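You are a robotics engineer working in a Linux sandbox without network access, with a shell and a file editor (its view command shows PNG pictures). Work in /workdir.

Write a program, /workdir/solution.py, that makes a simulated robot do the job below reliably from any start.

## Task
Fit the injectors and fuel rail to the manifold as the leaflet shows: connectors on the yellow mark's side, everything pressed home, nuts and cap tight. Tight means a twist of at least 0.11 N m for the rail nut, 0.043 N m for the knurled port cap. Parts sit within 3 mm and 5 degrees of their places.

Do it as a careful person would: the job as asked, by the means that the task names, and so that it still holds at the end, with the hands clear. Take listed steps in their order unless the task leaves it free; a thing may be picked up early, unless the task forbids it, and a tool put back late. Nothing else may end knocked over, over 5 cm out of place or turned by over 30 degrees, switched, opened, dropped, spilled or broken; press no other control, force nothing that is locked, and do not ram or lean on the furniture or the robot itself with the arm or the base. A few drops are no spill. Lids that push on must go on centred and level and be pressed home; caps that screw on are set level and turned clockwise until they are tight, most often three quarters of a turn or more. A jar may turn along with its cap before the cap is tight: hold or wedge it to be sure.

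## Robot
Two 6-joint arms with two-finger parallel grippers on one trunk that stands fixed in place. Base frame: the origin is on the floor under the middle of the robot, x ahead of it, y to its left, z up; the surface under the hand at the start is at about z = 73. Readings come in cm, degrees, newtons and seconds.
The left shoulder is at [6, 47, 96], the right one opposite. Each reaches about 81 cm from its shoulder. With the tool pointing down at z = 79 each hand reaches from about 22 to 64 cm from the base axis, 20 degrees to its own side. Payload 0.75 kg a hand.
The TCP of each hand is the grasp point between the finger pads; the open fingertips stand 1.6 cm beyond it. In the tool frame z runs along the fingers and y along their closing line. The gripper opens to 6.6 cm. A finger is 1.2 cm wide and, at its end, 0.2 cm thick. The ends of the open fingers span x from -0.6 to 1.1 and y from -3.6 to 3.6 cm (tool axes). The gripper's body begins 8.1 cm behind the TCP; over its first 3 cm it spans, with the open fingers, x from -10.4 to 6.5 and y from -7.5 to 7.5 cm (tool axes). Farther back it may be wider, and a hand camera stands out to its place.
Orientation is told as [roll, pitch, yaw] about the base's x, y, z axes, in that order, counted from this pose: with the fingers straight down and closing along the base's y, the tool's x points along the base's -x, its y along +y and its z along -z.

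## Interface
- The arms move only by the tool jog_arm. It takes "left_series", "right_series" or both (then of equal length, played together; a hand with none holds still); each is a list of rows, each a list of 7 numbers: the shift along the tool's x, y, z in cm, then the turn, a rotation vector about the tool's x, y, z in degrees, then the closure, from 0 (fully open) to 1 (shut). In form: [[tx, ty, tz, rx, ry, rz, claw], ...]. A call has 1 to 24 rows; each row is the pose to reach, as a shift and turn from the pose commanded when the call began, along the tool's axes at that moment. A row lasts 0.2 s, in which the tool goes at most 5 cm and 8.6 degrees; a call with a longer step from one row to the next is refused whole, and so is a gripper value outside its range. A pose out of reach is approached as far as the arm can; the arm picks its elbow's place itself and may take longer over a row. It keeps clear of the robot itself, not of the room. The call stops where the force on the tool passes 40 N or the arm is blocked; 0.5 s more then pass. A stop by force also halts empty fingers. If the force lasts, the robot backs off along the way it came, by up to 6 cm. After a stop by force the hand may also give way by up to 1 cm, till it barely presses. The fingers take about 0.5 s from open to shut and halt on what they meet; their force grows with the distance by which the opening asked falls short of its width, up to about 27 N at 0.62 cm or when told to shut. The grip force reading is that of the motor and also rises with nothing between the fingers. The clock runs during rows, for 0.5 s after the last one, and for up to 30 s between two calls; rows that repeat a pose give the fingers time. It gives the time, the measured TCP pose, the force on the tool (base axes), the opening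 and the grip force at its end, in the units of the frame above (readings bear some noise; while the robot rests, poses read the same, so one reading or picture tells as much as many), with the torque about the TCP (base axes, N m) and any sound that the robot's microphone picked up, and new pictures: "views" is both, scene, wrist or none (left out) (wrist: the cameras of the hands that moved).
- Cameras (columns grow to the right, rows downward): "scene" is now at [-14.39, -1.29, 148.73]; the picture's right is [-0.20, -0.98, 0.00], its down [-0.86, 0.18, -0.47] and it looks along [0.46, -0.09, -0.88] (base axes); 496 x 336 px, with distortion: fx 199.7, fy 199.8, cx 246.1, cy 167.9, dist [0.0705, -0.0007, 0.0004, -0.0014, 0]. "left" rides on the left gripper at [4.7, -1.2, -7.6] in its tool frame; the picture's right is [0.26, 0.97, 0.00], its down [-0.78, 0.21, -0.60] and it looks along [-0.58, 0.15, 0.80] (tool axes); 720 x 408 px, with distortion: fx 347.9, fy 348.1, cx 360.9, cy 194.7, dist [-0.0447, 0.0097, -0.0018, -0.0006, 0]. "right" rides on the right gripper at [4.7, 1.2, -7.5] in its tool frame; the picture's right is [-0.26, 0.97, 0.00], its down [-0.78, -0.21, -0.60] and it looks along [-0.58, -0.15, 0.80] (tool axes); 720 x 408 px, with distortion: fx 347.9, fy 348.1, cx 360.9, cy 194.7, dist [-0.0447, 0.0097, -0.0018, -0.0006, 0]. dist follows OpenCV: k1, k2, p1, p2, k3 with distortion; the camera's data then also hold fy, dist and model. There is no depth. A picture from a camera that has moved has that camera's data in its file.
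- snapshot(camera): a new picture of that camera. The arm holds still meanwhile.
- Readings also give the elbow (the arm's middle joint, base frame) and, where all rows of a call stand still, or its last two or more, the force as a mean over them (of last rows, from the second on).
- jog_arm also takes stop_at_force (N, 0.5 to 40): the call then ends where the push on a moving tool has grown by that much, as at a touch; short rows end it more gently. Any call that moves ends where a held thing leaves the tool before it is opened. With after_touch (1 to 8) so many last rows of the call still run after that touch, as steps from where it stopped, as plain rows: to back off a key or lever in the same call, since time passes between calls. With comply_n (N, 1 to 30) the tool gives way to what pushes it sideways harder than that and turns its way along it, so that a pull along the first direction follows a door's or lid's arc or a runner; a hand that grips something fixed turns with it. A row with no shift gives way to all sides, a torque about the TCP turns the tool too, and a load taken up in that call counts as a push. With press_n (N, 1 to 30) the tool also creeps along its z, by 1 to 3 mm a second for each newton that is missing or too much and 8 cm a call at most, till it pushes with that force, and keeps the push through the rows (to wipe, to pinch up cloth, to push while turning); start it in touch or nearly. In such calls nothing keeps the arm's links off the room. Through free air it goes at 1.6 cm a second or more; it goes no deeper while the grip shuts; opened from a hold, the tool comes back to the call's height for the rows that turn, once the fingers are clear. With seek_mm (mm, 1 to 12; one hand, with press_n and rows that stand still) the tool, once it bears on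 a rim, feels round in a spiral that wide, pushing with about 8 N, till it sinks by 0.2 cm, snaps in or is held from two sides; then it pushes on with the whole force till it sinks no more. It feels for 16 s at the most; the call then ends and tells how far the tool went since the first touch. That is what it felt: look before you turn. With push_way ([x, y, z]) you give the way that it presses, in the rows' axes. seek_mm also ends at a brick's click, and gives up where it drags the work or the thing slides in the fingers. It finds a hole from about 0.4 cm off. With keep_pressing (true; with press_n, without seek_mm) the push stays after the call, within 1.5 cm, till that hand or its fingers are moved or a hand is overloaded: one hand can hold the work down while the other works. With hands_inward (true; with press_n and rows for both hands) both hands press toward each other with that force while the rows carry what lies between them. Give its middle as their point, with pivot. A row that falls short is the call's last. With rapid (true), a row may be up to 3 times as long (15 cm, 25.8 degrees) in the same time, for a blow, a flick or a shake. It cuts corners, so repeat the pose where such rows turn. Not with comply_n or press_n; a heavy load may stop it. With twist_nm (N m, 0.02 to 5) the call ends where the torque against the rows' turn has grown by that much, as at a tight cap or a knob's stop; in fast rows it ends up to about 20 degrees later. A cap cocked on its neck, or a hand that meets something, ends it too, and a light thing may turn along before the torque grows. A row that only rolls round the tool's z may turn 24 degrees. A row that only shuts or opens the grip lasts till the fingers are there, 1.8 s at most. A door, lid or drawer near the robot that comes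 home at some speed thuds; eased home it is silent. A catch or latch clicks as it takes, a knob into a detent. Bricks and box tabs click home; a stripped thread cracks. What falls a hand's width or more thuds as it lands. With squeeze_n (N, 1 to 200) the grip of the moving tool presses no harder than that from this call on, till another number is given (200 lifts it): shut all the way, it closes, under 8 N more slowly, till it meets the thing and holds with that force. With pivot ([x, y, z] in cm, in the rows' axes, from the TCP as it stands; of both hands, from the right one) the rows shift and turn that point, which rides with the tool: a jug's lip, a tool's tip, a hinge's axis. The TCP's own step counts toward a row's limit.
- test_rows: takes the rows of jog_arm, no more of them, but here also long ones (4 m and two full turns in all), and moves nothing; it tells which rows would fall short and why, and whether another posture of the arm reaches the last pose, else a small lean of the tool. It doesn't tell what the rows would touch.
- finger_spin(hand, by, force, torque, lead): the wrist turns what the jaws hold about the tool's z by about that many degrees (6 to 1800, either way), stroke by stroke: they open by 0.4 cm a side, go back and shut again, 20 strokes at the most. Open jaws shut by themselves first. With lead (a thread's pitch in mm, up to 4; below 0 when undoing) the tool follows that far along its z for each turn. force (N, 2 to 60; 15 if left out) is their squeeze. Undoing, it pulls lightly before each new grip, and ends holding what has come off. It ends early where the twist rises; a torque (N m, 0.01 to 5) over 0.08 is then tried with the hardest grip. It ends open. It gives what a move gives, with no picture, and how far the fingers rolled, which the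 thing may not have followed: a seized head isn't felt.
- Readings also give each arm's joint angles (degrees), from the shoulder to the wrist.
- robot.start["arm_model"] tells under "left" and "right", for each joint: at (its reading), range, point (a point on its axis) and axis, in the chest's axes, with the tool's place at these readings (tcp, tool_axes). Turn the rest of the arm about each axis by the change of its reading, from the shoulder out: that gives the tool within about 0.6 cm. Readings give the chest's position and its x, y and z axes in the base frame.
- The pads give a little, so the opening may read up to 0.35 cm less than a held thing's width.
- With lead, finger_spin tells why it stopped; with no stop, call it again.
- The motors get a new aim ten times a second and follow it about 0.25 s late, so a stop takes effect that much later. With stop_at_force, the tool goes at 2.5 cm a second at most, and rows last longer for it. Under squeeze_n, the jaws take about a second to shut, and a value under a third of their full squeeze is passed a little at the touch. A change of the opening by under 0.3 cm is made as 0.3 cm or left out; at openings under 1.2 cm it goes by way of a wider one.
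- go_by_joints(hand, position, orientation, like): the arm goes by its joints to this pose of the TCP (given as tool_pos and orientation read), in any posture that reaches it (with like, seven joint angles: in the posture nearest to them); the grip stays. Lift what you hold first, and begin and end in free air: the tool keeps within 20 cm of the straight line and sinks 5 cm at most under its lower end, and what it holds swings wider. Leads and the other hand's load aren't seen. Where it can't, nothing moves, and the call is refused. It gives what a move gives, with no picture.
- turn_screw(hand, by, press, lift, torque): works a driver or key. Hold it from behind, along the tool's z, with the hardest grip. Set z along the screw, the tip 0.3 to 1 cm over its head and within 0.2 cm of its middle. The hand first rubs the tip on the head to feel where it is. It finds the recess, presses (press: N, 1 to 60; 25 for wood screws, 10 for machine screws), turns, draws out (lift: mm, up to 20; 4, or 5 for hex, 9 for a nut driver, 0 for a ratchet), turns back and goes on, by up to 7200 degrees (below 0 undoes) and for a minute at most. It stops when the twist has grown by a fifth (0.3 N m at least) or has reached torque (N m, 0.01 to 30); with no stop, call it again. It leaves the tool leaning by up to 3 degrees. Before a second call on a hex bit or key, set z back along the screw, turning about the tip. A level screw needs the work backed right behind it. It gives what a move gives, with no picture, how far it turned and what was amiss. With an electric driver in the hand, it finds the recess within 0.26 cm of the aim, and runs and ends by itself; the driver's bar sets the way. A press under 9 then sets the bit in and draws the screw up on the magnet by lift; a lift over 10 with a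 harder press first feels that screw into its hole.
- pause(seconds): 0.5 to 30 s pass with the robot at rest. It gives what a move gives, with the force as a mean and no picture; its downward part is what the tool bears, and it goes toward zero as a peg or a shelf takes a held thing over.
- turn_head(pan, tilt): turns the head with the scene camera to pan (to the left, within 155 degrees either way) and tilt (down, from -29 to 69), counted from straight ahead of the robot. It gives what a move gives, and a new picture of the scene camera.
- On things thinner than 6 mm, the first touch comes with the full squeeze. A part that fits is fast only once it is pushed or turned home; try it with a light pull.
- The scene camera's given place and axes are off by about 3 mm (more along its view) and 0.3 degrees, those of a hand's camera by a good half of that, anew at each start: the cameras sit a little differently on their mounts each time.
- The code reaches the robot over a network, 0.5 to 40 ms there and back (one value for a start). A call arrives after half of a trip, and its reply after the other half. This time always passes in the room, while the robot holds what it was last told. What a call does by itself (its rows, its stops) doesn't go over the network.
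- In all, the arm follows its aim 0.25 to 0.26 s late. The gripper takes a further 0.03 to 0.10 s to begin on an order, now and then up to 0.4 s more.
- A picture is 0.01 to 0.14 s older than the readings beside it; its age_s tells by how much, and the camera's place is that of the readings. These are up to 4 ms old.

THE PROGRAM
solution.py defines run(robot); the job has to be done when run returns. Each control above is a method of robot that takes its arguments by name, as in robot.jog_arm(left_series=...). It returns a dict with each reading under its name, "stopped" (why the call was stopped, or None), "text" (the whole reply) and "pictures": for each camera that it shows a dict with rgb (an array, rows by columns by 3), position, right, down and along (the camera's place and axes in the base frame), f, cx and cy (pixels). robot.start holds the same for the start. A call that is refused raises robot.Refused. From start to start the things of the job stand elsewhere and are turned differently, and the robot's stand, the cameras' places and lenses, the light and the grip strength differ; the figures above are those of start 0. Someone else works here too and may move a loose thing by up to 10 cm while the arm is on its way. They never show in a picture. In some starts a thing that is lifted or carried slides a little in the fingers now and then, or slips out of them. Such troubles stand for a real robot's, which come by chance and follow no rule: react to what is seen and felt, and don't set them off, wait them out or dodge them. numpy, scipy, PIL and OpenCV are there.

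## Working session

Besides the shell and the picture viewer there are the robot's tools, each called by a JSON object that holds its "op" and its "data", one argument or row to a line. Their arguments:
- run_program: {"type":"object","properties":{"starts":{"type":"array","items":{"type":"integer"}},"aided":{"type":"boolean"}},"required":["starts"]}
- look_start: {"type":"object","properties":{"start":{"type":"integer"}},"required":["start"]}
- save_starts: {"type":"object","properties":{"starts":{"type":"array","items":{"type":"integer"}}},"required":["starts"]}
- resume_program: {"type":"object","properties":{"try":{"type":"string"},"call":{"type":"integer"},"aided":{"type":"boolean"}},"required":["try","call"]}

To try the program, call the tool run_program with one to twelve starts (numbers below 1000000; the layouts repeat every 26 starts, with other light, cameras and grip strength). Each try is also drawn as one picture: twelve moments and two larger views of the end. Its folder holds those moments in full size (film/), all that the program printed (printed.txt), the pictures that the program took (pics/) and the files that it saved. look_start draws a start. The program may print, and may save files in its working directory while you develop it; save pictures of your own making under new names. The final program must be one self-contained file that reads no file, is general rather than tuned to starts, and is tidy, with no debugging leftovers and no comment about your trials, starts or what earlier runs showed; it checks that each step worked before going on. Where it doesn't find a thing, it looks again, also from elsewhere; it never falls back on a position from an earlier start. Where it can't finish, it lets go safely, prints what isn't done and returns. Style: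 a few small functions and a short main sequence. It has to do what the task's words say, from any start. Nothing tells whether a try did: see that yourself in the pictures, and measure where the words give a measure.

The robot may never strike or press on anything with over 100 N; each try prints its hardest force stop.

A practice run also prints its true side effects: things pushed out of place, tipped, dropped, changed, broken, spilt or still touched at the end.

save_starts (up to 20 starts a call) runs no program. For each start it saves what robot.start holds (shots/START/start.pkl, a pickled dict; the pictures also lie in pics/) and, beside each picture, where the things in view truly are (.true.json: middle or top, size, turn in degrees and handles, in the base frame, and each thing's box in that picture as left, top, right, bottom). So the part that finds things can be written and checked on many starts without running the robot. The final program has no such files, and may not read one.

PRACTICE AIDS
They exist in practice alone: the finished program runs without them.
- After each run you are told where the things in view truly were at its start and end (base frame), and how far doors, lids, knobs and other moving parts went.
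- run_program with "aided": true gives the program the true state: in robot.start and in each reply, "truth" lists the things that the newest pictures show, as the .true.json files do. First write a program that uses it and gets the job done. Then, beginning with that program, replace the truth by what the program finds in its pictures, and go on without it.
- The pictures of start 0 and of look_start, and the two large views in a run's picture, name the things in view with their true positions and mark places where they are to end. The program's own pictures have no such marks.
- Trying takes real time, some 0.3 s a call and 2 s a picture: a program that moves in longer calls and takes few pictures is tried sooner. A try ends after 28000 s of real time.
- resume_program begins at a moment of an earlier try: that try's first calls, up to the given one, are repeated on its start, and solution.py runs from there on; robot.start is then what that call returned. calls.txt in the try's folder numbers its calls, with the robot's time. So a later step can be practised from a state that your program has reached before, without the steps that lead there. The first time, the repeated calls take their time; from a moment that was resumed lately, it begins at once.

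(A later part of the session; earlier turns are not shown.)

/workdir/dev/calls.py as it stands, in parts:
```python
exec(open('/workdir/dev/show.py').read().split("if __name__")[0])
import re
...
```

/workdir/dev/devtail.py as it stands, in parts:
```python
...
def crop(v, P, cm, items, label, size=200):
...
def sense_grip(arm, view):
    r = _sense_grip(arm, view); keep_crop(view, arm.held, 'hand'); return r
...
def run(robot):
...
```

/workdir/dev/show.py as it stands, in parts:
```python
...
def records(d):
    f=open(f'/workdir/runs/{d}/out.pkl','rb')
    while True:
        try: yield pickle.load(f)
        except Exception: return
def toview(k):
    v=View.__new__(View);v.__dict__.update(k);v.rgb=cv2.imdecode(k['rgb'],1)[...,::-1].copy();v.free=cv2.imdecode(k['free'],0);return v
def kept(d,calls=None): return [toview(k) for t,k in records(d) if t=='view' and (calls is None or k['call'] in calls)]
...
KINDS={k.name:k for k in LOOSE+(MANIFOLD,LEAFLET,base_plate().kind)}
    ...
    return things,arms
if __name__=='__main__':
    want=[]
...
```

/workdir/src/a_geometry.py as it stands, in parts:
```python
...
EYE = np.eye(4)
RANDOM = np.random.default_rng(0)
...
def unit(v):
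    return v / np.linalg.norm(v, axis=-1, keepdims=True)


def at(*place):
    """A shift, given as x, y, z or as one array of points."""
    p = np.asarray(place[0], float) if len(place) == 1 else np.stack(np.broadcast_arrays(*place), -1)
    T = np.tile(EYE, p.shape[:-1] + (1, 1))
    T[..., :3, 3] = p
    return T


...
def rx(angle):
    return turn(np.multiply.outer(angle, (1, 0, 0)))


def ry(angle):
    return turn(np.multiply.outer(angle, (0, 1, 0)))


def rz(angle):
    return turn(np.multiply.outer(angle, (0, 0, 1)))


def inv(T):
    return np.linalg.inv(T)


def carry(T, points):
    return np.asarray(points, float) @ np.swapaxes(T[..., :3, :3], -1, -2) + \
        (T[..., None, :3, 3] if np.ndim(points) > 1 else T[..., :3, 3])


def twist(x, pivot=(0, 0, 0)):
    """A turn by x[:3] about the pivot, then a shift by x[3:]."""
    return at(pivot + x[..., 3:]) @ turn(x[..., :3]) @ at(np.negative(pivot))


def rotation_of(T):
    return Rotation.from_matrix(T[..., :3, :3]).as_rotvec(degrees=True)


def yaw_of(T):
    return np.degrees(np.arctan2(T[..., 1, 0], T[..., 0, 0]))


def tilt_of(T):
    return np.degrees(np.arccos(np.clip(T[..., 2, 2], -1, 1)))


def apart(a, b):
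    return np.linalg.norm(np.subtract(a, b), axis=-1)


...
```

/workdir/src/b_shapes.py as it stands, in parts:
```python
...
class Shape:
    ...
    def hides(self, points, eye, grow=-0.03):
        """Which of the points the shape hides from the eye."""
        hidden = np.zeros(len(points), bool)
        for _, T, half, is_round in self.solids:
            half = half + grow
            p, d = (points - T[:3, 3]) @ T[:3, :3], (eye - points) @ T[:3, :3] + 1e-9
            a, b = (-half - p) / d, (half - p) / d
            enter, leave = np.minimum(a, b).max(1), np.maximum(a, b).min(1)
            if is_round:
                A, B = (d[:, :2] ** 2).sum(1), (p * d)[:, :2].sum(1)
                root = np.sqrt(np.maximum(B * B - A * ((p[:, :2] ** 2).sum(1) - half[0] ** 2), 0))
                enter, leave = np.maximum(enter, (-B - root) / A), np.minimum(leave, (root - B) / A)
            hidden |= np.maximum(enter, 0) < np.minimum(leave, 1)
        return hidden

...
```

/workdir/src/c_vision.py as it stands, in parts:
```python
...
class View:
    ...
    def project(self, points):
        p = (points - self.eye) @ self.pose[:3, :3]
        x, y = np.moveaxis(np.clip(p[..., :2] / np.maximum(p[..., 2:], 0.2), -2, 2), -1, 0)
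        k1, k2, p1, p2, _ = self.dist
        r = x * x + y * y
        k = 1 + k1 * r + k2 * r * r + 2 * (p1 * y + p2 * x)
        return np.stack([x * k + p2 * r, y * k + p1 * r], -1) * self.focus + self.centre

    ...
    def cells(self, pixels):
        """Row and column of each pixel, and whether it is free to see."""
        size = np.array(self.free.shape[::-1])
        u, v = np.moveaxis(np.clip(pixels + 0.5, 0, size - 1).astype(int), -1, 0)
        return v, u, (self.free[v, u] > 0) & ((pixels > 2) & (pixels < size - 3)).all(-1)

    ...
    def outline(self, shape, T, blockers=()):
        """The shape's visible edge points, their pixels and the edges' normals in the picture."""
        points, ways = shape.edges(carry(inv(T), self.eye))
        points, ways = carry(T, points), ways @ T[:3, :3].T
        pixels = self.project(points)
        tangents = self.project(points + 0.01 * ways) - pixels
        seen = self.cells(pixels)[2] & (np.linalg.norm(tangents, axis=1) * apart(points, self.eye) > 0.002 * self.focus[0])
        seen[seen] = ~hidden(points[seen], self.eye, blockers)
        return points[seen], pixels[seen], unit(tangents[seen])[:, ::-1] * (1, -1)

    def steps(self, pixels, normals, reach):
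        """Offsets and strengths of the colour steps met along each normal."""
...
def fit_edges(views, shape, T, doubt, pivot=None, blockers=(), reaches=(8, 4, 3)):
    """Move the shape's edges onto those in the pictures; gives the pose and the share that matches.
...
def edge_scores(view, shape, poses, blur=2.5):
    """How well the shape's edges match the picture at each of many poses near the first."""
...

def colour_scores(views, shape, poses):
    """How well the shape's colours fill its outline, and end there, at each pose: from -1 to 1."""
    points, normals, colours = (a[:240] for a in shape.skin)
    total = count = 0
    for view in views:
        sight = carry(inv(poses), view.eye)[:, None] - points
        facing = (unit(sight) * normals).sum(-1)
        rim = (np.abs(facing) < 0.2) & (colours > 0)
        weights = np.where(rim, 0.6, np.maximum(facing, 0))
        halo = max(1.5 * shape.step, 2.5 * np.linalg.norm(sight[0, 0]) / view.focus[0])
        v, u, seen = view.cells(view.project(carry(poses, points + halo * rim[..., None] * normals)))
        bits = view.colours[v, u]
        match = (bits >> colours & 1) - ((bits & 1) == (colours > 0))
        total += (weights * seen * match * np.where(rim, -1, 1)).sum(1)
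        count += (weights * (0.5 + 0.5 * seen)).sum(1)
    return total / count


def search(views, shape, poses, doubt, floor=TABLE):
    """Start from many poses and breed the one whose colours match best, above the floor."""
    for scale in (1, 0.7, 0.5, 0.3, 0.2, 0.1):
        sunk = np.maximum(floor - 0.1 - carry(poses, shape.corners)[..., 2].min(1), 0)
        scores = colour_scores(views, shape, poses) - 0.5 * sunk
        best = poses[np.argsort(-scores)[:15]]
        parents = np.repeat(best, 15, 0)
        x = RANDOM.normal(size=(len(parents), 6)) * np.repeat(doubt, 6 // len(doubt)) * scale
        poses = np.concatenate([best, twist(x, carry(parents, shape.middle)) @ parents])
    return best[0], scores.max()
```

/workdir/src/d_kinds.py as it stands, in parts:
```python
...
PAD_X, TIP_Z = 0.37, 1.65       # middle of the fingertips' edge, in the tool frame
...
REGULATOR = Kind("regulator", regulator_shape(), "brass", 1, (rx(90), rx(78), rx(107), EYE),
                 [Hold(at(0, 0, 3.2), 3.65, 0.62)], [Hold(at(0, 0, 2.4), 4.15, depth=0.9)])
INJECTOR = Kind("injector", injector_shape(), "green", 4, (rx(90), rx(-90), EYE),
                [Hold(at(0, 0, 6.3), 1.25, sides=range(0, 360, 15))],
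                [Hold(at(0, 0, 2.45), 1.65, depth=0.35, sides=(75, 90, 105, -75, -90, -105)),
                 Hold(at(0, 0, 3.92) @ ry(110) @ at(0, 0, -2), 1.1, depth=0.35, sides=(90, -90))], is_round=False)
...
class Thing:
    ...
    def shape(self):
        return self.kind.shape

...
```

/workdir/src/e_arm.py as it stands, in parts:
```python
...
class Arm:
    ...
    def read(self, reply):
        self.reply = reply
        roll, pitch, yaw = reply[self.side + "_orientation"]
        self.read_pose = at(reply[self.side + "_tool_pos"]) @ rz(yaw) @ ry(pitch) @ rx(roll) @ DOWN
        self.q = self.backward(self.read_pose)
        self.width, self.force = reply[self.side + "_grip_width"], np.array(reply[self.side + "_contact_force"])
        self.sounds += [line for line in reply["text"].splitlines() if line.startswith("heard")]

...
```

```bash
cd /workdir; cat > dev/zoom.py <<'EOF'
exec(open('/workdir/dev/show.py').read().split("if __name__")[0])
# zoom.py run calls... : held thing with and without model
want=[]
for a in sys.argv[2:]:
    if a.isdigit(): want.append(int(a))
    elif a[0].isdigit(): x,y=a.split('-');want+=range(int(x),int(y)+1)
A,B=[],[]
for v in kept(sys.argv[1],want):
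    if not v.held: continue
    k=KINDS[v.held];T=v.tool@inv(v.grip);P=carry(T,k.shape.middle);cm=0.3*k.size+0.6
    a=crop(v,P,cm,380);b=crop(v,P,cm,380,[(k.shape,T)])
    cv2.putText(a,str(v.call),(2,14),0,0.5,(255,255,0),1,cv2.LINE_AA);A.append(a);B.append(b)
cv2.imwrite('v/o.jpg',np.vstack([np.hstack(A),np.hstack(B)])[...,::-1],[1,90])
EOF
python3 dev/zoom.py 029_start4 425 433 435 443; for s in 1 4 8 12 22 26; do echo "== $s"; awk '/before injector/{f=1} /before spacer/{f=0} f' runs/029_start$s/notes.txt | grep -B1 -E "lowered|plan injector" | grep -E "lowered|plan inj|   in hand" | sed 's/true \[[^]]*\]//; s/mine-true.*//; s/in hand//' | cut -c1-90 | paste -sd' ' | sed 's/\[[0-9]*\] plan/\nplan/g; s/\[[0-9]*\] //g; s/  */ /g' | cut -c1-420; done
```

```text
== 1

plan injector left relay cost 11.06 14.21 pitch 75.0 top True hold 0 
plan injector left direct cost 0.49 1.24 pitch 37.5 top True hold 0 
plan injector left direct cost 0.33 2.35 pitch 60.0 top True hold 0 | z [76.9, 84.0] tilt 1 yaw -180 lowered [0.08 0.01 0.95] [-5.7 6.7 4.4] 
plan injector left direct cost 0.56 1.44 pitch 37.5 top True hold 0 | z [76.5, 83.6] tilt 1 yaw 164 lowered [-0.15 0.03 0.53] [-1.7 4. 4. ] 
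plan injector left relay cost 0.83 4.56 pitch 120.0 top True hold 1 
plan injector left direct cost 0.16 1.04 pitch 37.5 top True hold 0 
plan injector left direct cost 0.67 1.08 pitch 37.5 top True hold 0 
plan injector left direct cost 0.33 1.2 pitch 37.5 top True hold 0 
plan injector left direct cost 0.98 1.1 pitch 37.5 top True hold 0 
plan injector left direct cost 0.48 1.18 pitch 37.5 top True hold 0 
plan injector left direct cost 1.16 1.34 pitch 37.5 top True hold 0 
plan injector left direct cost 0.75 1.07 pitch 37.5 top True hold 0
== 4

plan injector left direct cost 2.61 1.82 pitch 52.5 top True hold 0 | z [77.7, 85.1] tilt 8 yaw -166 lowered [ 0.2 -0.05 1.61] [ 0.8 -2.7 7. ] | z [77.7, 85.2] tilt 10 yaw -166 lowered [ 0.08 -0.08 1.73] [-2.4 4.8 9.8] | z [77.6, 85.2] tilt 13 yaw -164 lowered [ 0.13 -0.02 1.71] [-3.4 7.2 10.3] | z [77.2, 84.8] tilt 17 yaw -163 lowered [0.04 0.02 1.25] [-4. 11.8 6. ] 
plan injector left direct cost 0.24 1.55 pitch 45.0 top True hold 0 | z [77.6, 85.1] tilt 8 yaw -179 lowered [0.18 0.05 1.75] [-5. 11.4 10.7] | z [77.7, 85.1] tilt 8 yaw 180 lowered [ 0.13 -0.05 1.87] [ 0.9 -2.7 8.2] | z [77.6, 85.1] tilt 11 yaw 179 lowered [ 0.16 -0.06 1.94] [-0.4 2.1 10.8] | z [77.6, 85.1] tilt 13 yaw 178 lowered [ 0.09 -0.05 1.86] [-5.2 9.7 11.1] | z [77.6, 85.2] tilt 17 yaw 177 lowered [ 0.23 -0.
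plan injector left direct cost 1.24 2.47 pitch 60.0 top True hold 0 | z [77.7, 84.8] tilt 2 yaw 164 lowered [ 0.17 -0.12 1.64] [-5.4 12.1 8.6] | z [76.9, 84.0] tilt 1 yaw 165 lowered [0.11 0.06 0.85] [-4.2 11.7 4.3] 
plan injector left direct cost 1.13 2.31 pitch 60.0 top True hold 0 | z [77.3, 84.4] tilt 2 yaw -166 lowered [ 0.14 -0. 0.97] [-5.4 13.4 4.2]
== 8

plan injector right direct cost 2.26 2.23 pitch 60.0 top True hold 0 | z [77.5, 84.7] tilt 4 yaw -163 lowered [-0. 0.08 1.64] [-3.4 -7.6 10.9] | z [76.9, 84.0] tilt 1 yaw -162 lowered [0.04 0.11 0.98] [-4.4 -6.2 6.7] 
plan injector right relay cost 0.99 5.82 pitch 105.0 top False hold 1 
plan injector right direct cost 0.74 1.7 pitch 52.5 top True hold 0 | z [76.7, 83.8] tilt 0 yaw -120 lowered [-0.08 0.06 0.74] [-0.8 -0.1 5.3] 
plan injector right direct cost 1.87 1.74 pitch 60.0 top True hold 0 | z [77.1, 84.2] tilt 3 yaw -107 lowered [-0.02 -0.03 1.09] [-4.7 0.3 6.1]
== 12

plan injector left direct cost 0.45 1.94 pitch 45.0 top True hold 0 | z [76.6, 83.6] tilt 2 yaw 136 lowered [-0.01 -0.04 0.5 ] [-5.3 8.8 3.4] 
plan injector right relay cost 0.65 4.42 pitch 84.92 top True hold 2 
plan injector right direct cost 0.55 0.99 pitch 45.0 top True hold 0 | z [76.8, 83.8] tilt 0 yaw -76 lowered [ 0.02 -0.02 0.83] [1.9 1.8 4.2] 
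plan injector left relay cost 0.03 4.94 pitch 97.5 top False hold 1 
plan injector right direct cost 1.51 0.73 pitch 37.5 top True hold 0 
plan injector left relay cost 0.0 4.26 pitch 90.0 top True hold 1 
plan injector right direct cost 0.84 0.73 pitch 37.5 top True hold 0 | z [76.6, 83.7] tilt 2 yaw -103 lowered [ 0.05 -0.05 0.81] [ 1.7 -0.9 4.8] 
plan injector right direct cost 1.45 0.44 pitch 37.5 top True hold 0 
plan injector right direct cost 1.54 0.42 pitch 37.5 top True hold 0 | z [76.7, 83.7] tilt 1 yaw -88 lowered [-0.03 0.07 0.79] [-1.9 -0.6 4.4]
== 22

plan injector left relay cost 0.1 4.71 pitch 87.44 top False hold 2 
plan injector left direct cost 0.13 1.28 pitch 37.5 top True hold 0 
plan injector left relay cost 0.04 4.71 pitch 87.44 top True hold 2 
plan injector left direct cost 0.3 1.28 pitch 37.5 top True hold 0 
plan injector left direct cost 0.28 1.28 pitch 37.5 top True hold 0 
plan injector left direct cost 0.51 1.41 pitch 37.5 top True hold 0 | z [77.2, 84.3] tilt 3 yaw 164 lowered [0.04 0.06 1.11] [ 1.4 -3.9 3.7] 
plan injector left direct cost 0.67 1.22 pitch 37.5 top True hold 0 
plan injector left direct cost 0.88 1.23 pitch 37.5 top True hold 0 
plan injector left direct cost 0.79 1.37 pitch 37.5 top True hold 0 
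plan injector left direct cost 0.44 1.33 pitch 37.5 top True hold 0 
plan injector left direct cost 0.6 1.18 pitch 37.5 top True hold 0 
plan injector left direct cost 0.82 1.2 pitch 37.5 top True hold 0 
plan injector left direct cost 0.89 1.4 pitch 37.5 top True hold 0
== 26

plan injector left relay cost 0.7 5.69 pitch 97.5 top True hold 1 
plan injector left direct cost 0.3 1.39 pitch 37.5 top True hold 0 
plan injector left direct cost 1.76 2.51 pitch 60.0 top True hold 0 | z [77.1, 84.1] tilt 1 yaw 149 lowered [0.04 0.01 1.17] [-2.6 3.7 4.2] 
plan injector left direct cost 1.51 2.27 pitch 52.5 top True hold 0 | z [76.8, 83.9] tilt 1 yaw 136 lowered [-0.04 -0.04 0.92] [-2.1 2.9 4.5] 
plan injector left relay cost 0.22 4.63 pitch 84.92 top False hold 2 
plan injector left direct cost 0.9 1.2 pitch 37.5 top True hold 0 
plan injector left direct cost 0.64 1.22 pitch 37.5 top True hold 0 
plan injector left direct cost 0.97 1.58 pitch 45.0 top True hold 0 
plan injector left direct cost 1.14 1.4 pitch 37.5 top True hold 0 
plan injector left direct cost 0.02 1.52 pitch 45.0 top True hold 0 | z [77.0, 84.0] tilt 1 yaw -165 lowered [-0.01 -0.07 0.95] [-0.9 1.4 4. ] 
plan injector left direct cost 0.12 3.87 pitch 60.0 top True hold 0 | z [77.8, 84.9] tilt 1 yaw 135 lowered [ 0.2 -0.33 1.87] [-5.2 12.5 8.9] | z [77.6, 84.7] tilt 2 yaw 135 lowered [ 0.14 -0.12 1.6 ] [-4.9 12.3 10.2] | z [77.7, 84.8] tilt 1 yaw 135 lowered [ 0.27 -0.2 1.8 ] [-5.4 11.1 10. ] | z [76.9, 84.0] tilt 1 yaw 135 lowered [ 0.14 -0.04 1. ] [-6.3 12.1 7.5]
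```

View /workdir/v/o.jpg

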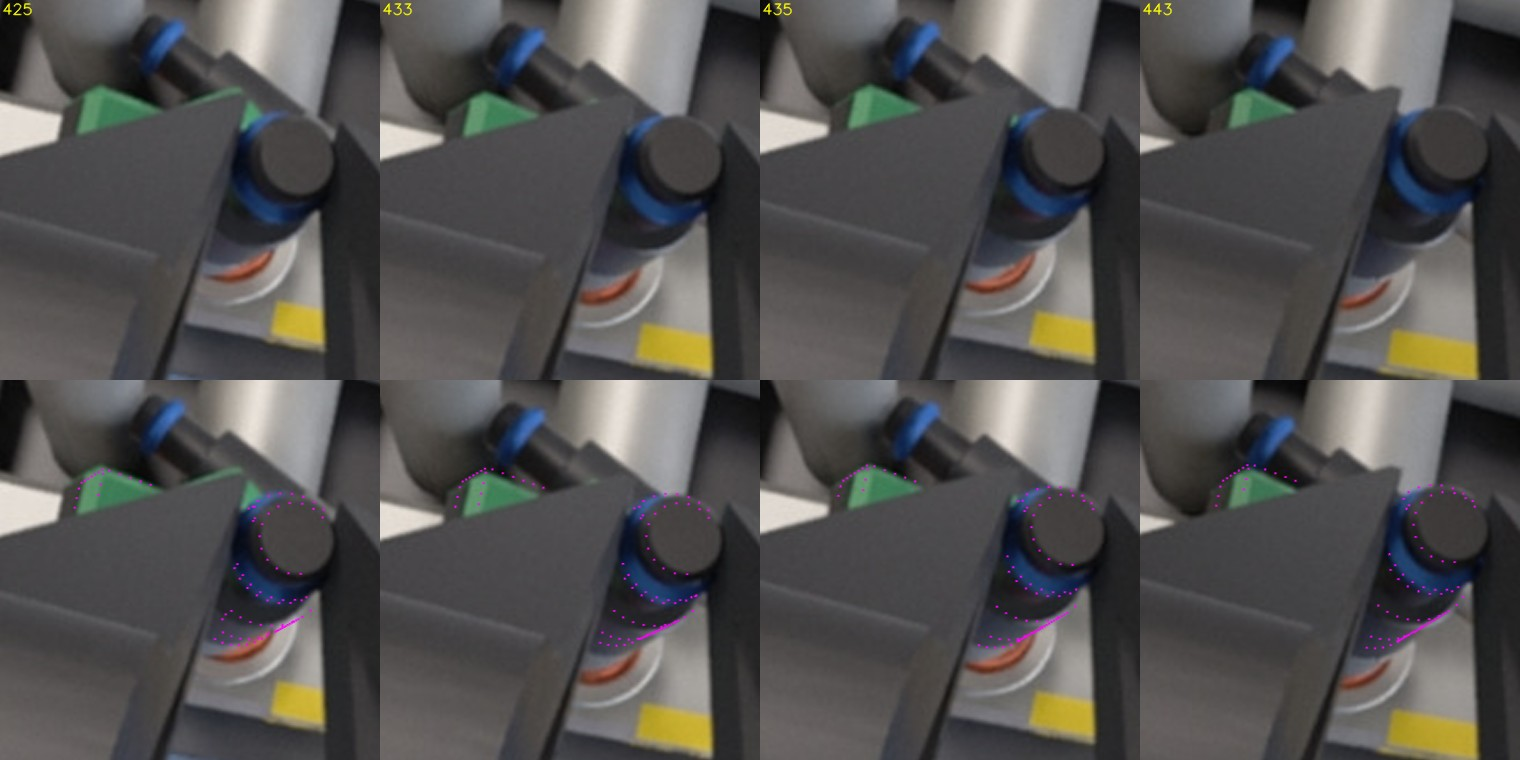

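```bash
cd /workdir; cat > dev/t50.py <<'EOF'
exec(open('/workdir/dev/show.py').read().split("if __name__")[0])
vs=kept('029_start4',[347,350,357,421,425,433,435,443])
print([t for t in vs[3].truth if 'injector' in t['name'] and 'seal' not in t['name']][:2])
for v in vs:
    k=KINDS[v.held];T=v.tool@inv(v.grip)
    t=min((t for t in v.truth if t['name'].endswith(k.name)),key=lambda t:apart(t['centre'],carry(T,k.shape.middle)))
    print(v.call,'axis',np.degrees(T[:2,2]),'tool z',v.tool[:3,2],'y',v.tool[:3,1],'q',v.q.round(),t['tilt'],t['centre'],t.get('size'))
EOF
python3 dev/t50.py
```

```text
[{'name': 'tested injector', 'centre': [41.8, 0.5, 84.0], 'size': [1.7, 3.7, 7.0], 'yaw': -179.0, 'tilt': 7, 'foot_top_z': [80.3, 87.7]}, {'name': 'tested injector', 'centre': [55.0, 42.9, 73.9], 'size': [1.7, 3.7, 7.0], 'yaw': 160.0, 'tilt': 90, 'foot_top_z': [73.0, 74.7]}]
347 axis [-0.03 -1.31] tool z [ 0.79  0.02 -0.61] y [ 0.   -1.   -0.02] q [-71.  45.  73.  65.  59.  80.] 4 [41.2, 0.3, 84.1] [1.7, 3.7, 7.0]
350 axis [-0.35  0.13] tool z [ 0.74  0.   -0.67] y [ 0. -1. -0.] q [-70.  45.  72.  61.  57.  82.] 6 [41.0, 0.1, 82.6] [1.7, 3.7, 7.0]
357 axis [-1.05  0.08] tool z [ 0.75  0.   -0.66] y [-0. -1. -0.] q [-70.  47.  73.  62.  56.  80.] 8 [41.1, 0.1, 81.4] [1.7, 3.7, 7.0]
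421 axis [-0.55 -0.87] tool z [ 0.71  0.02 -0.7 ] y [ 0.01 -1.   -0.02] q [-68.  45.  69.  55.  59.  89.] 7 [41.8, 0.5, 84.0] [1.7, 3.7, 7.0]
425 axis [ 0.18 -0.66] tool z [ 0.65  0.   -0.76] y [ 0.01 -1.    0.  ] q [-67.  45.  69.  50.  57.  92.] 7 [41.2, 0.4, 82.2] [1.7, 3.7, 7.0]
433 axis [-0.93 -0.65] tool z [ 0.67 -0.02 -0.74] y [-0.   -1.    0.03] q [-67.  46.  70.  53.  54.  88.] 8 [41.5, 0.1, 81.4] [1.7, 3.7, 7.0]
435 axis [ 2.06 -2.31] tool z [ 0.66 -0.01 -0.75] y [ 0.   -1.    0.02] q [-67.  46.  70.  52.  55.  90.] 9 [41.4, 0.2, 81.6] [1.7, 3.7, 7.0]
443 axis [-1.    0.19] tool z [ 0.71 -0.06 -0.7 ] y [-0.02 -1.    0.07] q [-68.  45.  74.  59.  51.  81.] 8 [41.5, 0.1, 81.4] [1.7, 3.7, 7.0]
```

```bash
cd /workdir; cat > dev/mkhand.py <<'EOF'
exec(open('/workdir/dev/show.py').read().split("if __name")[0])
out=[]
for d in sorted(glob.glob('runs/'+sys.argv[1]+'*')):
    d=d[5:];seq=[];last=None
    for t,k in records(d):
        if t!='view': continue
        if k['held']:
            k['run']=d;seq.append(k)
        elif seq: out.append(seq);seq=[]
    if seq: out.append(seq)
pickle.dump(out,open('dev/hand.pkl','wb'));print(len(out),sum(map(len,out)))
EOF
python3 dev/mkhand.py 029
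cat > dev/t51.py <<'EOF'
exec(open('/workdir/dev/show.py').read().split("if __name")[0])
XY={0:(47,-5),1:(46,0),4:(42,-4),5:(57,0),8:(42,-25),12:(42,-25),17:(36,0),22:(42,-5)}
OFF={'1':(-.3,-.1),'4':(.7,.33),'5':(.6,.35),'8':(.75,.1),'12':(.8,.5),'22':(.45,.1),'26':(.9,1.)}
def note(*a): LAST[:]=a if a[0] in('in hand','SLID') else LAST
def tell(t): return ''
LAST=[]
kind=sys.argv[1];verbose=len(sys.argv)>2
E=[]
for seq in pickle.load(open('dev/hand.pkl','rb')):
    if seq[0]['held']!=kind: continue
    if any(f and n==kind and apart(T[:3,3],(seq[0]['tool']@inv(seq[0]['grip']))[:3,3])<0.01 for n,T,f in seq[0]['things']): continue
    class A: pass
    a=A();a.grip=seq[0]['grip'];a.held=Thing(KINDS[kind],EYE);row=[]
    for k in seq:
        v=toview(k);a.pose,a.mount=v.tool,v.mount;a.width=v.width
        sense_grip(a,v);T=a.held.pose;c=a.held.middle
        ts=[t for t in v.truth if t['name'].endswith(kind)]
        if not ts: continue
        t=min(ts,key=lambda t:apart(t['centre'],c))
        e=c-t['centre']-(*OFF[v.run.split('start')[1]],0)
        if tilt_of(T)<45 or 1: E.append((tilt_of(T)-t['tilt'],np.hypot(*e[:2]),e[2]))
        row.append(f"{v.call}{'S' if LAST[0]=='SLID' else ''}:{tilt_of(T):.0f}/{t['tilt']} {np.hypot(*e[:2]):.1f} {e[2]:+.1f}")
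    if verbose: print(v.run[9:],' | '.join(row))
E=np.array(E);print(kind,len(E),'mean',E.mean(0),'abs',np.abs(E).mean(0),'p90',np.percentile(np.abs(E),90,0))
EOF
(python3 dev/t51.py injector v > /tmp/a.txt &  python3 dev/t51.py seal v > /tmp/b.txt; wait); cut -c1-250 /tmp/a.txt; tail -1 /tmp/b.txt
```

```text
98 336
1 370S:102/91 0.0 +0.5
1 405:1/0 0.1 +0.1 | 408:0/1 0.1 +0.1 | 411:1/1 0.1 +0.1
1 456:1/1 0.1 -0.0 | 460:0/1 0.1 +0.0 | 467:0/1 0.1 -0.0
1 513:90/89 0.1 -0.1
12 429:2/2 0.0 -0.0 | 433:0/1 0.1 -0.1 | 440:2/2 0.1 -0.1
12 488:91/91 0.1 -0.1
12 510:2/2 0.1 +0.1 | 514:0/0 0.0 +0.0 | 521:1/0 0.1 +0.0
12 566:91/88 0.1 -0.1
12 596:89/90 0.1 -0.1
12 618:1/1 0.1 +0.1 | 621:1/1 0.2 +0.2 | 627:1/2 0.1 +0.1
12 687:2/2 0.1 +0.1 | 690:0/0 0.1 +0.2 | 698:1/1 0.1 +0.1 | 700:1/2 0.1 +0.1 | 702:2/2 0.1 +0.1 | 704:2/2 0.1 +0.2 | 706:1/2 0.0 +0.2 | 708:2/1 0.2 +0.2 | 710:3/1 0.2 +0.1 | 712:2/1 0.2 +0.2 | 714:3/1 0.1 +0.1 | 716:2/1 0.2 +0.1 | 718:2/1 0.1 +0.1 | 
22 418:90/90 0.3 -0.2
22 458:90/89 0.2 -0.1
22 503:1/0 0.0 -0.0 | 507:1/0 0.0 -0.0 | 515:3/3 0.0 -0.0
26 448:90/91 0.3 +0.1
26 482:1/2 0.1 +0.1 | 486:0/2 0.1 +0.1 | 489:1/1 0.1 +0.1
26 536:3/4 0.0 +0.1 | 539:0/1 0.0 +0.1 | 544:1/1 0.0 +0.0
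26 605:89/88 0.1 -0.1
26 660:1/1 0.0 +0.1 | 665:0/1 0.1 +0.1 | 672:1/1 0.1 +0.0
26 710:2/3 0.0 +0.1 | 716:0/1 0.0 +0.1 | 724:1/1 0.0 +0.1 | 726:1/2 0.1 +0.1 | 734:0/2 0.0 +0.1 | 736:1/1 0.1 +0.3 | 740:1/1 0.1 +0.2 | 742:0/2 0.1 +0.2 | 748:1/1 0.0 +0.2
4 347:2/4 0.1 -0.1 | 350:5/6 0.1 -0.2 | 357:8/8 0.0 -0.2 | 359:8/8 0.1 -0.3 | 366:10/10 0.1 -0.2 | 368:10/11 0.0 -0.2 | 371:12/13 0.1 -0.2 | 373:13/14 0.1 -0.1 | 380S:18/17 0.2 -0.2
4 421S:39/7 1.1 +1.0 | 425S:36/7 0.7 +0.7 | 433:34/8 0.4 +0.6 | 435S:40/9 0.6 +0.4 | 443S:40/8 0.3 +0.2 | 445:40/8 0.1 +0.3 | 450:38/11 0.3 +0.2 | 452:39/11 0.2 +0.3 | 458S:43/13 0.5 +0.8 | 460:45/13 0.5 +0.8 | 468S:37/17 0.4 +1.4 | 472S:136/103 0.8 
4 495:1/1 0.1 -0.1 | 498:1/1 0.0 -0.0 | 502:2/2 0.1 -0.0 | 504:3/3 0.1 +0.0 | 509:1/1 0.1 -0.1
4 574:1/1 0.2 +0.0 | 577S:2/0 0.1 -0.2 | 580:1/2 0.1 -0.2
8 352:0/0 0.1 +0.1 | 355:0/1 0.1 +0.1 | 358:3/4 0.1 +0.1 | 360:2/3 0.1 +0.2 | 365S:1/1 0.1 +0.2
8 404:90/88 0.1 +0.0
8 429:0/1 0.1 +0.0 | 432:1/1 0.1 +0.0 | 435:0/0 0.0 +0.0
8 474:2/2 0.0 +0.1 | 477:1/1 0.1 -0.0 | 480:3/3 0.0 +0.0
injector 101 mean [3.5  0.14 0.11] abs [4.23 0.14 0.18] p90 [26.    0.27  0.28]
seal 146 mean [-1.24  0.09 -0.21] abs [1.99 0.09 0.22] p90 [4.35 0.17 0.32]
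```

```bash
cd /workdir; cat > dev/t52.py <<'EOF'
exec(open('/workdir/dev/show.py').read().split("if __name")[0])
ims=[]
for c in (347,421):
    v=kept('029_start4',[c])[0];shape=INJECTOR.shape;grip=v.grip
    frame = at(carry(grip, (PAD_X, 0, 1.3))) @ rz(yaw_of(grip @ rz(90)) - 90)
    v.pose=inv(frame)@grip@v.mount
    fits=[]
    for a,b in product((-8,0,8),(-10,-5,0,5,10)):
        T,m=fit_edges([v],shape,rx(a)@ry(b)@inv(frame),(3,3,4,.12,.05,.12),np.zeros(3),reaches=(6,4,3))
        fits.append((m,colour_scores([v],shape,T[None])[0],T))
    fits.sort(key=lambda f:-f[0])
    for m,s,T in fits[:7]: print(c,round(m,3),round(s,2),rotation_of(T@frame),(T@frame)[:3,3],'tilt',tilt_of(v.tool@inv(inv(frame@T)@grip)).round(1))
    P=carry(inv(frame),(0,0,4.5))
    im=[crop(v,P,2.6,380),crop(v,P,2.6,380,[(shape,inv(frame))]),crop(v,P,2.6,380,[(shape,fits[0][2])]),crop(v,P,2.6,380,[(shape,fits[3][2])])]
    ims.append(np.hstack(im))
cv2.imwrite('v/o.jpg',(255*(np.vstack(ims)/255)**0.7).astype(np.uint8)[...,::-1],[1,90])
EOF
python3 dev/t52.py
```

```text
347 0.53 -0.08 [-3.44 -1.92 -0.54] [-0.09  0.01 -0.03] tilt 5.1
347 0.524 -0.12 [0.24 4.84 1.06] [-0.02  0.04  0.07] tilt 5.0
347 0.506 -0.1 [-2.53 -0.51 -0.91] [-0.02 -0.01  0.03] tilt 3.9
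347 0.488 -0.1 [2.26 6.82 1.79] [-0.05  0.05  0.03] tilt 6.9
347 0.472 -0.12 [-4.02 -0.23  0.68] [-0.03 -0.   -0.01] tilt 5.3
347 0.471 -0.07 [0.34 8.2  2.9 ] [-0.08  0.06 -0.01] tilt 8.3
347 0.414 -0.01 [ -7.56 -10.68   1.37] [-0.09  0.02 -0.05] tilt 13.8
421 0.599 -0.1 [-6.41  1.23  3.19] [ 0.06 -0.03  0.05] tilt 7.5
421 0.576 -0.09 [-6.09  0.86  2.55] [ 0.06 -0.03  0.03] tilt 7.1
421 0.575 -0.11 [-2.68  3.73  0.5 ] [0.06 0.01 0.1 ] tilt 5.6
421 0.521 -0.11 [-7.6   4.08  1.71] [ 0.06 -0.03  0.05] tilt 9.7
421 0.52 -0.17 [1.43 9.06 0.77] [ 0.06 -0.02  0.03] tilt 9.6
421 0.471 -0.07 [-8.16  5.35 -3.46] [ 0.09 -0.02  0.13] tilt 10.8
421 0.463 -0.23 [6.27 9.42 1.07] [ 0.04  0.01 -0.02] tilt 11.4
```

View /workdir/v/o.jpg

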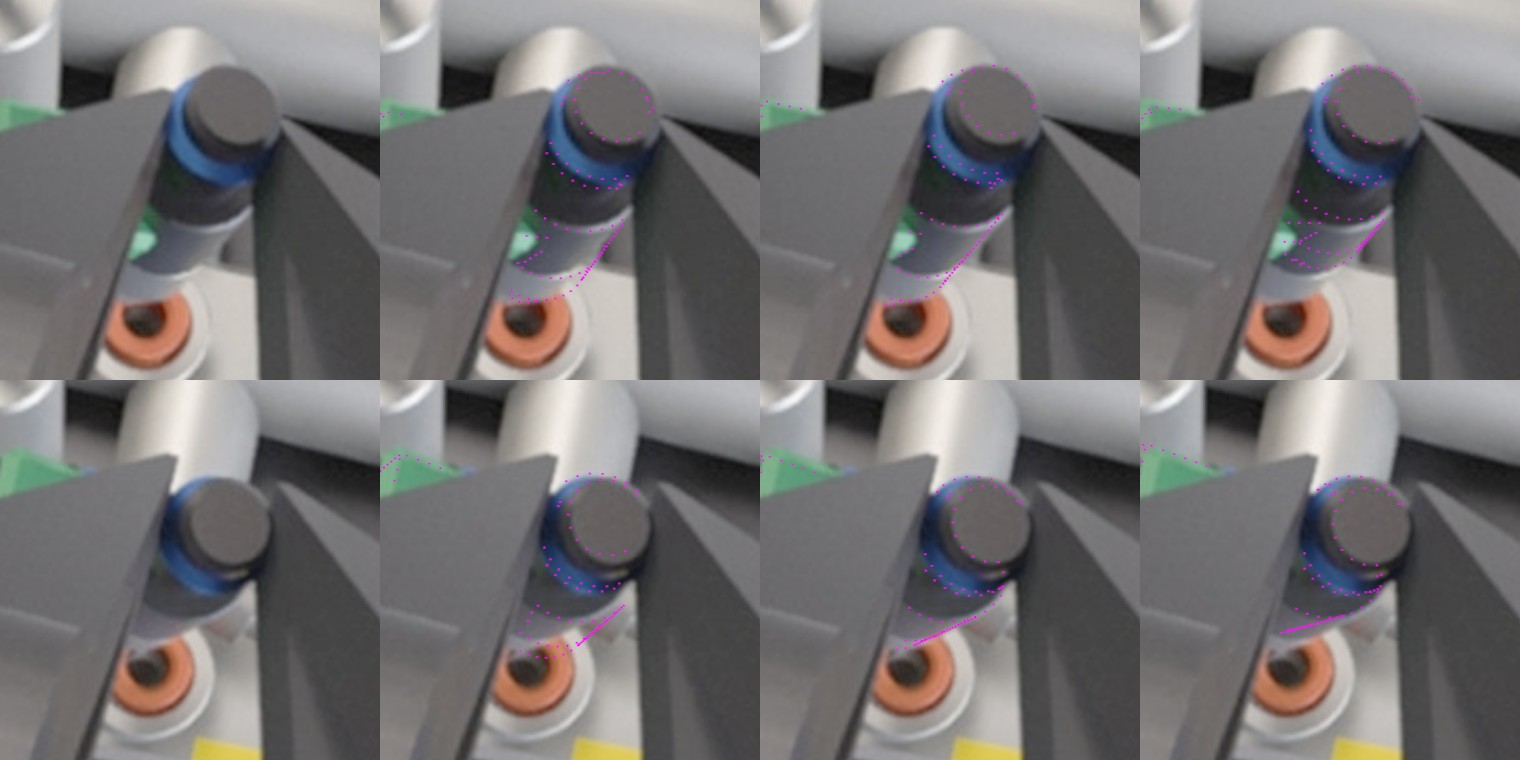

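```bash
cd /workdir; cp -r src dev/src_029; python3 - <<'EOF'
import re
p='src/c_vision.py';s=open(p).read()
s=s.replace("""        seen = self.cells(pixels)[2] & (np.linalg.norm(tangents, axis=1) * apart(points, self.eye) > 0.002 * self.focus[0])
""","""        length = np.linalg.norm(tangents, axis=1) * apart(points, self.eye) * 100 / self.focus[0]
        seen = self.cells(pixels)[2] & (length > 0.1 + np.arange(len(points)) * 0.5 % 0.81)
""")
old=s[s.index("def colour_scores"):s.index("def search")]
new='''def colour_scores(views, shape, poses, exact=False):
    """How well the shape's colours fill its outline, and end there, at each pose: from -1 to 1.

    Only an exact score takes account of how the shape hides itself.
    """
    points, normals, colours = (a[:1200 if exact else 240] for a in shape.skin)
    total = count = 0
    for view in views:
        eyes = carry(inv(poses), view.eye)[:, None]
        facing = (unit(eyes - points) * normals).sum(-1)
        rim = (np.abs(facing) < 0.2) & (colours > 0)
        weights = np.where(rim, 0.6, np.maximum(facing, 0))
        halo = max(1.5 * shape.step, 2.5 * apart(eyes[0, 0], points[0]) / view.focus[0])
        probes = points + halo * rim[..., None] * normals
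        if exact:
            weights = weights * ~shape.hides(probes + rim[..., None] * (probes - eyes), eyes)
        v, u, seen = view.cells(view.project(carry(poses, probes)))
        bits = view.colours[v, u]
        match = (bits >> colours & 1) - ((bits & 1) == (colours > 0))
        total += (weights * seen * match * np.where(rim, -1, 1)).sum(1)
        count += (weights * np.maximum(seen, 0.1 if exact else 0.5)).sum(1)
    return total / count


'''
s=s.replace(old,new);open(p,'w').write(s)
p='src/b_shapes.py';s=open(p).read()
s=s.replace("hidden = np.zeros(len(points), bool)","hidden = np.zeros(points.shape[:-1], bool)")
s=s.replace("np.minimum(a, b).max(1), np.maximum(a, b).min(1)","np.minimum(a, b).max(-1), np.maximum(a, b).min(-1)")
s=s.replace("A, B = (d[:, :2] ** 2).sum(1), (p * d)[:, :2].sum(1)","A, B = (d[..., :2] ** 2).sum(-1), (p * d)[..., :2].sum(-1)")
s=s.replace("((p[:, :2] ** 2).sum(1) - half","((p[..., :2] ** 2).sum(-1) - half")
open(p,'w').write(s)
EOF
cat > dev/t53.py <<'EOF'
# gather hypotheses with features for in-hand frames
exec(open('/workdir/dev/show.py').read().split("if __name")[0])
cv2.setNumThreads(1)
OFF={'1':(-.3,-.1),'4':(.7,.33),'5':(.6,.35),'8':(.75,.1),'12':(.8,.5),'22':(.45,.1),'26':(.9,1.)}
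out=[]
for seq in pickle.load(open('dev/hand.pkl','rb')):
    kind=seq[0]['held']
    if kind not in sys.argv[2:]: continue
    for k in seq[:3]:
        v=toview(k);K=KINDS[kind];shape=K.shape;grip=v.grip
        c=carry(v.tool@inv(grip),shape.middle)
        ts=[t for t in v.truth if t['name'].endswith(kind)]
        if not ts: continue
        t=min(ts,key=lambda t:apart(t['centre'],c))
        frame = at(carry(grip, (PAD_X, 0, 1.3))) @ rz(yaw_of(grip @ rz(90)) - 90)
        v.pose=inv(frame)@grip@v.mount
        slip=np.array((3 if K is INJECTOR else 0.5, 10, 0.1 if K.is_round else 6, 0.35, 0.02, 0.35))
        X=np.r_[np.zeros((1,6)),RANDOM.normal(size=(1500,6))*RANDOM.uniform(0.2,1.2,(1500,1))]*slip
        slid=twist(X)@inv(frame)
        es=edge_scores(v,shape,slid)
        starts=[slid[0]]+[p[e.argmax()] for p,e in zip(np.array_split(slid,6),np.array_split(es,6))]+[search([v],shape,slid[:400],slip/2,-99)[0]]+list(slid[1:5])
        H=[]
        for T0 in starts:
            T,m=fit_edges([v],shape,T0,(min(slip[0]*2,3),3,2,.12,.05,.12),np.zeros(3),reaches=(6,4,3))
            W=v.tool@inv(inv(frame@T)@grip)
            e=carry(W,shape.middle)-t['centre']-(*OFF[v.run.split('start')[1]],0)
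            pts,px,nr=v.outline(shape,T)
            if len(px)>5:
                o,s=v.steps(px,nr,3);st=(s*np.exp(-.5*(o/0.9)**2)).max(1)
            else: st=np.zeros(1)
            H.append(dict(m=m,c=colour_scores([v],shape,T[None])[0],ce=colour_scores([v],shape,T[None],True)[0],n=len(px),st=st.mean(),st2=(st**2).mean(),x=np.r_[rotation_of(T@frame),(T@frame)[:3,3]],dt=tilt_of(W)-t['tilt'],e=e,slip=slip))
        out.append((kind,v.run,v.call,H))
pickle.dump(out,open(f'dev/hyp{sys.argv[1]}.pkl','wb'))
EOF
time (python3 dev/t53.py 0 injector rail regulator & python3 dev/t53.py 1 seal nut cap spacer; wait)
cat > dev/t54.py <<'EOF'
import pickle,numpy as np,sys
np.set_printoptions(precision=2,suppress=True,linewidth=200)
D=pickle.load(open('dev/hyp0.pkl','rb'))+pickle.load(open('dev/hyp1.pkl','rb'))
def err(h): return np.sqrt((h['dt']/4)**2+(np.hypot(*h['e'][:2])/.15)**2+(h['e'][2]/.3)**2)
def dev(h): return np.linalg.norm(h['x']/np.maximum(h['slip'],(2,0,6,0,.1,0)))
S={'best':lambda h:-err(h),'first':lambda h:0,'m':lambda h:h['m'],'m(1+c)':lambda h:h['m']*(1+h['c']),'m(1+ce)':lambda h:h['m']*(1+h['ce']),'st2':lambda h:h['st2'],
'sum':lambda h:(h['m']-.3)*h['n'],'sum.2':lambda h:(h['m']-.2)*h['n']**.5,'m-d':lambda h:h['m']-.03*dev(h),'m-.06d':lambda h:h['m']-.06*dev(h),'m+ce-d':lambda h:h['m']+.2*h['ce']-.03*dev(h),'m+ce-.06d':lambda h:h['m']+.2*h['ce']-.06*dev(h),'m+.4ce-.06d':lambda h:h['m']+.4*h['ce']-.06*dev(h),'+n':lambda h:h['m']+.2*h['ce']-.04*dev(h)+.1*np.log(h['n']+1)}
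kinds=sorted({d[0] for d in D})
print(' '*12,[(k,sum(d[0]==k for d in D)) for k in kinds])
for n,f in S.items():
    print(f'{n:12}',*[(lambda e:f'{e.mean():.2f}/{e.max():.1f}/{(e>2).sum()}  ')(np.array([err(max(H,key=f)) for k,r,c,H in D if k==kind])) for kind in kinds])
EOF
python3 dev/t54.py
```

```text
             [('cap', 3), ('injector', 101), ('nut', 10), ('rail', 6), ('regulator', 8), ('seal', 97), ('spacer', 12)]
best         0.38/0.4/0   0.64/2.7/2   0.64/0.9/0   0.85/1.1/0   1.73/5.1/2   1.05/11.3/3   0.48/0.8/0  
first        0.59/0.8/0   0.90/3.0/6   1.31/3.3/2   0.98/1.3/0   4.19/7.3/6   1.37/18.7/8   0.78/1.8/0  
m            0.48/0.5/0   0.96/4.4/7   1.10/2.4/1   1.23/2.6/1   3.50/10.1/4   1.40/16.5/7   0.83/1.6/0  
m(1+c)       0.48/0.5/0   1.08/12.0/7   1.15/2.1/1   1.63/3.8/2   2.42/10.1/2   1.48/11.3/10   1.15/2.3/1  
m(1+ce)      0.48/0.5/0   1.19/12.1/9   1.20/2.4/1   0.92/1.2/0   3.22/10.1/4   1.43/11.3/12   1.16/2.3/1  
st2          0.49/0.5/0   1.16/4.4/14   0.99/2.1/1   1.21/2.6/1   3.25/9.3/5   1.54/18.3/10   0.91/1.8/0  
sum          0.50/0.5/0   0.99/3.1/8   1.10/2.3/1   0.93/1.2/0   3.46/10.1/4   1.50/18.3/12   0.94/1.8/0  
sum.2        0.50/0.5/0   0.99/4.4/8   1.10/2.3/1   0.98/1.3/0   3.46/10.1/4   1.47/18.3/9   0.83/1.6/0  
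m-d          0.48/0.5/0   0.93/4.4/6   1.12/2.4/1   0.98/1.3/0   3.49/9.4/4   1.35/16.7/7   0.96/1.9/0  
m-.06d       0.54/0.6/0   0.90/3.1/6   1.12/2.2/1   0.96/1.3/0   3.95/9.4/4   1.33/16.7/7   0.83/1.9/0  
m+ce-d       0.54/0.6/0   0.91/4.4/5   1.12/2.4/1   0.96/1.3/0   3.41/9.4/4   1.36/16.7/6   0.78/1.9/0  
m+ce-.06d    0.54/0.6/0   0.88/3.1/4   1.11/2.1/1   0.96/1.3/0   3.49/9.4/4   1.33/16.7/6   0.73/1.9/0  
m+.4ce-.06d  0.54/0.6/0   0.86/3.1/3   1.11/2.1/1   0.93/1.2/0   3.49/9.4/4   1.33/16.7/6   0.85/1.9/0  
+n           0.48/0.5/0   0.86/3.1/4   1.12/2.4/1   0.96/1.3/0   3.49/9.4/4   1.35/16.7/6   0.77/1.9/0  
real	1m2.747s
user	1m43.997s
sys	0m3.453s
```

```bash
cd /workdir; cat >> dev/t54.py <<'EOF'
f=S['m+.4ce-.06d']
if len(sys.argv)>1:
  for k,r,c,H in D:
    h=max(H,key=f);b=min(H,key=err)
    if err(h)>2:
        print(k,r[9:],c)
        for x in (h,b): print('    err %.1f m %.2f c %.2f ce %.2f n %d dt %.0f'%(err(x),x['m'],x['c'],x['ce'],x['n'],x['dt']),x['x'].round(2)[[0,1,3,5]],x['e'])
EOF
python3 dev/t54.py v | tail -n +16; python3 - <<'EOF'
exec(open('/workdir/dev/show.py').read().split("if __name")[0])
A=[];B=[]
for seq in pickle.load(open('dev/hand.pkl','rb')):
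    if seq[0]['held']=='regulator':
        v=toview(seq[0]);T=v.tool@inv(v.grip);P=carry(T,REGULATOR.shape.middle)
        a=crop(v,P,3.3,300);cv2.putText(a,v.run[9:]+' '+str(v.call),(2,14),0,0.5,(255,255,0),1,cv2.LINE_AA);A.append(a);B.append(crop(v,P,3.3,300,[(REGULATOR.shape,T)]))
cv2.imwrite('v/o.jpg',np.vstack([np.hstack(A),np.hstack(B)])[...,::-1],[1,90])
EOF
```

```text
injector 1 429
    err 2.5 m 0.57 c 0.11 ce 0.19 n 161 dt 7 [-1.82  8.24 -0.02  0.09] [-0.25  0.03  0.13]
    err 0.3 m 0.46 c 0.05 ce 0.07 n 138 dt -1 [-0.78  0.5  -0.12  0.18] [ 0.01 -0.01  0.06]
regulator 12 1467
    err 9.4 m 0.30 c 0.48 ce 0.61 n 159 dt 36 [-0.16  9.35  0.09  0.13] [ 0.12 -0.37 -0.07]
    err 5.1 m 0.22 c 0.71 ce 0.72 n 166 dt 4 [  0.49 -28.09  -0.06   0.32] [ 0.03 -0.74 -0.29]
regulator 12 1490
    err 5.4 m 0.45 c 0.39 ce 0.67 n 171 dt -22 [ 0.06 11.12  0.16  0.06] [0.05 0.02 0.16]
    err 1.7 m 0.36 c 0.78 ce 0.88 n 179 dt -3 [ -0.4  -28.5   -0.36  -0.25] [ 0.23  0.02 -0.04]
regulator 12 1493
    err 6.8 m 0.46 c 0.39 ce 0.62 n 173 dt -27 [-0.99  3.64  0.04  0.02] [ 0.05 -0.02  0.12]
    err 1.4 m 0.37 c 0.76 ce 0.88 n 177 dt 2 [  1.38 -33.14  -0.43  -0.25] [ 0.2  -0.02  0.02]
regulator 12 1501
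    err 3.7 m 0.43 c 0.35 ce 0.70 n 167 dt -14 [-0.26  6.54  0.14  0.15] [ 0.05 -0.01  0.18]
    err 3.0 m 0.42 c 0.36 ce 0.73 n 170 dt -11 [-0.38  9.39  0.18  0.21] [ 0.04 -0.01  0.24]
injector 4 350
    err 2.5 m 0.54 c -0.11 ce -0.19 n 94 dt -5 [-0.13  0.41  0.03  0.07] [ 0.17 -0.26 -0.17]
    err 2.1 m 0.54 c -0.13 ce -0.18 n 95 dt -5 [-0.49  0.82  0.12  0.31] [ 0.09 -0.23  0.08]
injector 4 357
    err 3.1 m 0.51 c -0.10 ce -0.16 n 95 dt -7 [-0.11 -2.3  -0.02  0.02] [ 0.3  -0.22 -0.22]
    err 2.7 m 0.34 c -0.07 ce -0.10 n 102 dt -4 [ 0.31 -4.97 -0.23  0.19] [ 0.28 -0.25 -0.05]
seal 12 136
    err 2.5 m 0.70 c 0.33 ce 0.44 n 65 dt -9 [ 0.02 -2.71 -0.04  0.04] [ 0.09 -0.1  -0.21]
    err 2.0 m 0.67 c 0.34 ce 0.48 n 70 dt -4 [-0.51  6.09 -0.09  0.33] [ 0.19 -0.15  0.08]
seal 12 247
    err 3.2 m 0.67 c 0.74 ce 0.91 n 71 dt -0 [-0.04 -0.9   0.14 -0.03] [ 0.39 -0.2  -0.4 ]
    err 2.6 m 0.62 c 0.73 ce 0.89 n 65 dt 2 [0.08 2.63 0.07 0.07] [ 0.29 -0.18 -0.3 ]
nut 12 1067
    err 2.1 m 0.66 c 0.26 ce 0.27 n 88 dt -2 [-0.66  1.63  0.02 -0.05] [ 0.05  0.01 -0.59]
    err 0.5 m 0.56 c 0.32 ce 0.36 n 92 dt 1 [0.99 4.87 0.13 0.41] [-0.05 -0.01 -0.1 ]
seal 26 376
    err 2.8 m 0.68 c 0.73 ce 0.90 n 73 dt 1 [-0.11 -2.58  0.24 -0.12] [ 0.3  -0.25 -0.3 ]
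    err 1.0 m 0.47 c 0.66 ce 0.84 n 72 dt -1 [-0.48 -0.46  0.    0.08] [ 0.11 -0.07 -0.1 ]
seal 4 140
    err 2.0 m 0.64 c 0.51 ce 0.66 n 73 dt 7 [-0.81 -8.32  0.03  0.17] [-0.12  0.09 -0.14]
    err 1.0 m 0.62 c 0.41 ce 0.52 n 73 dt 2 [ 0.4  -3.58  0.02  0.1 ] [-0.07  0.05 -0.2 ]
seal 5 374
    err 16.7 m 0.34 c 0.58 ce 0.75 n 73 dt -67 [-0.04 -9.14 -0.12 -0.19] [-0.1   0.1  -0.07]
    err 11.3 m 0.32 c 0.75 ce 0.89 n 74 dt -43 [  1.46 -32.74  -0.57  -0.98] [-0.27 -0.1  -0.86]
seal 8 161
    err 4.7 m 0.63 c 0.73 ce 0.90 n 68 dt 2 [-0.25 -1.38  0.18 -0.07] [ 0.66  0.19 -0.21]
    err 3.2 m 0.50 c 0.72 ce 0.88 n 66 dt 1 [-0.2   0.12 -0.01  0.07] [ 0.46  0.11 -0.08]
```

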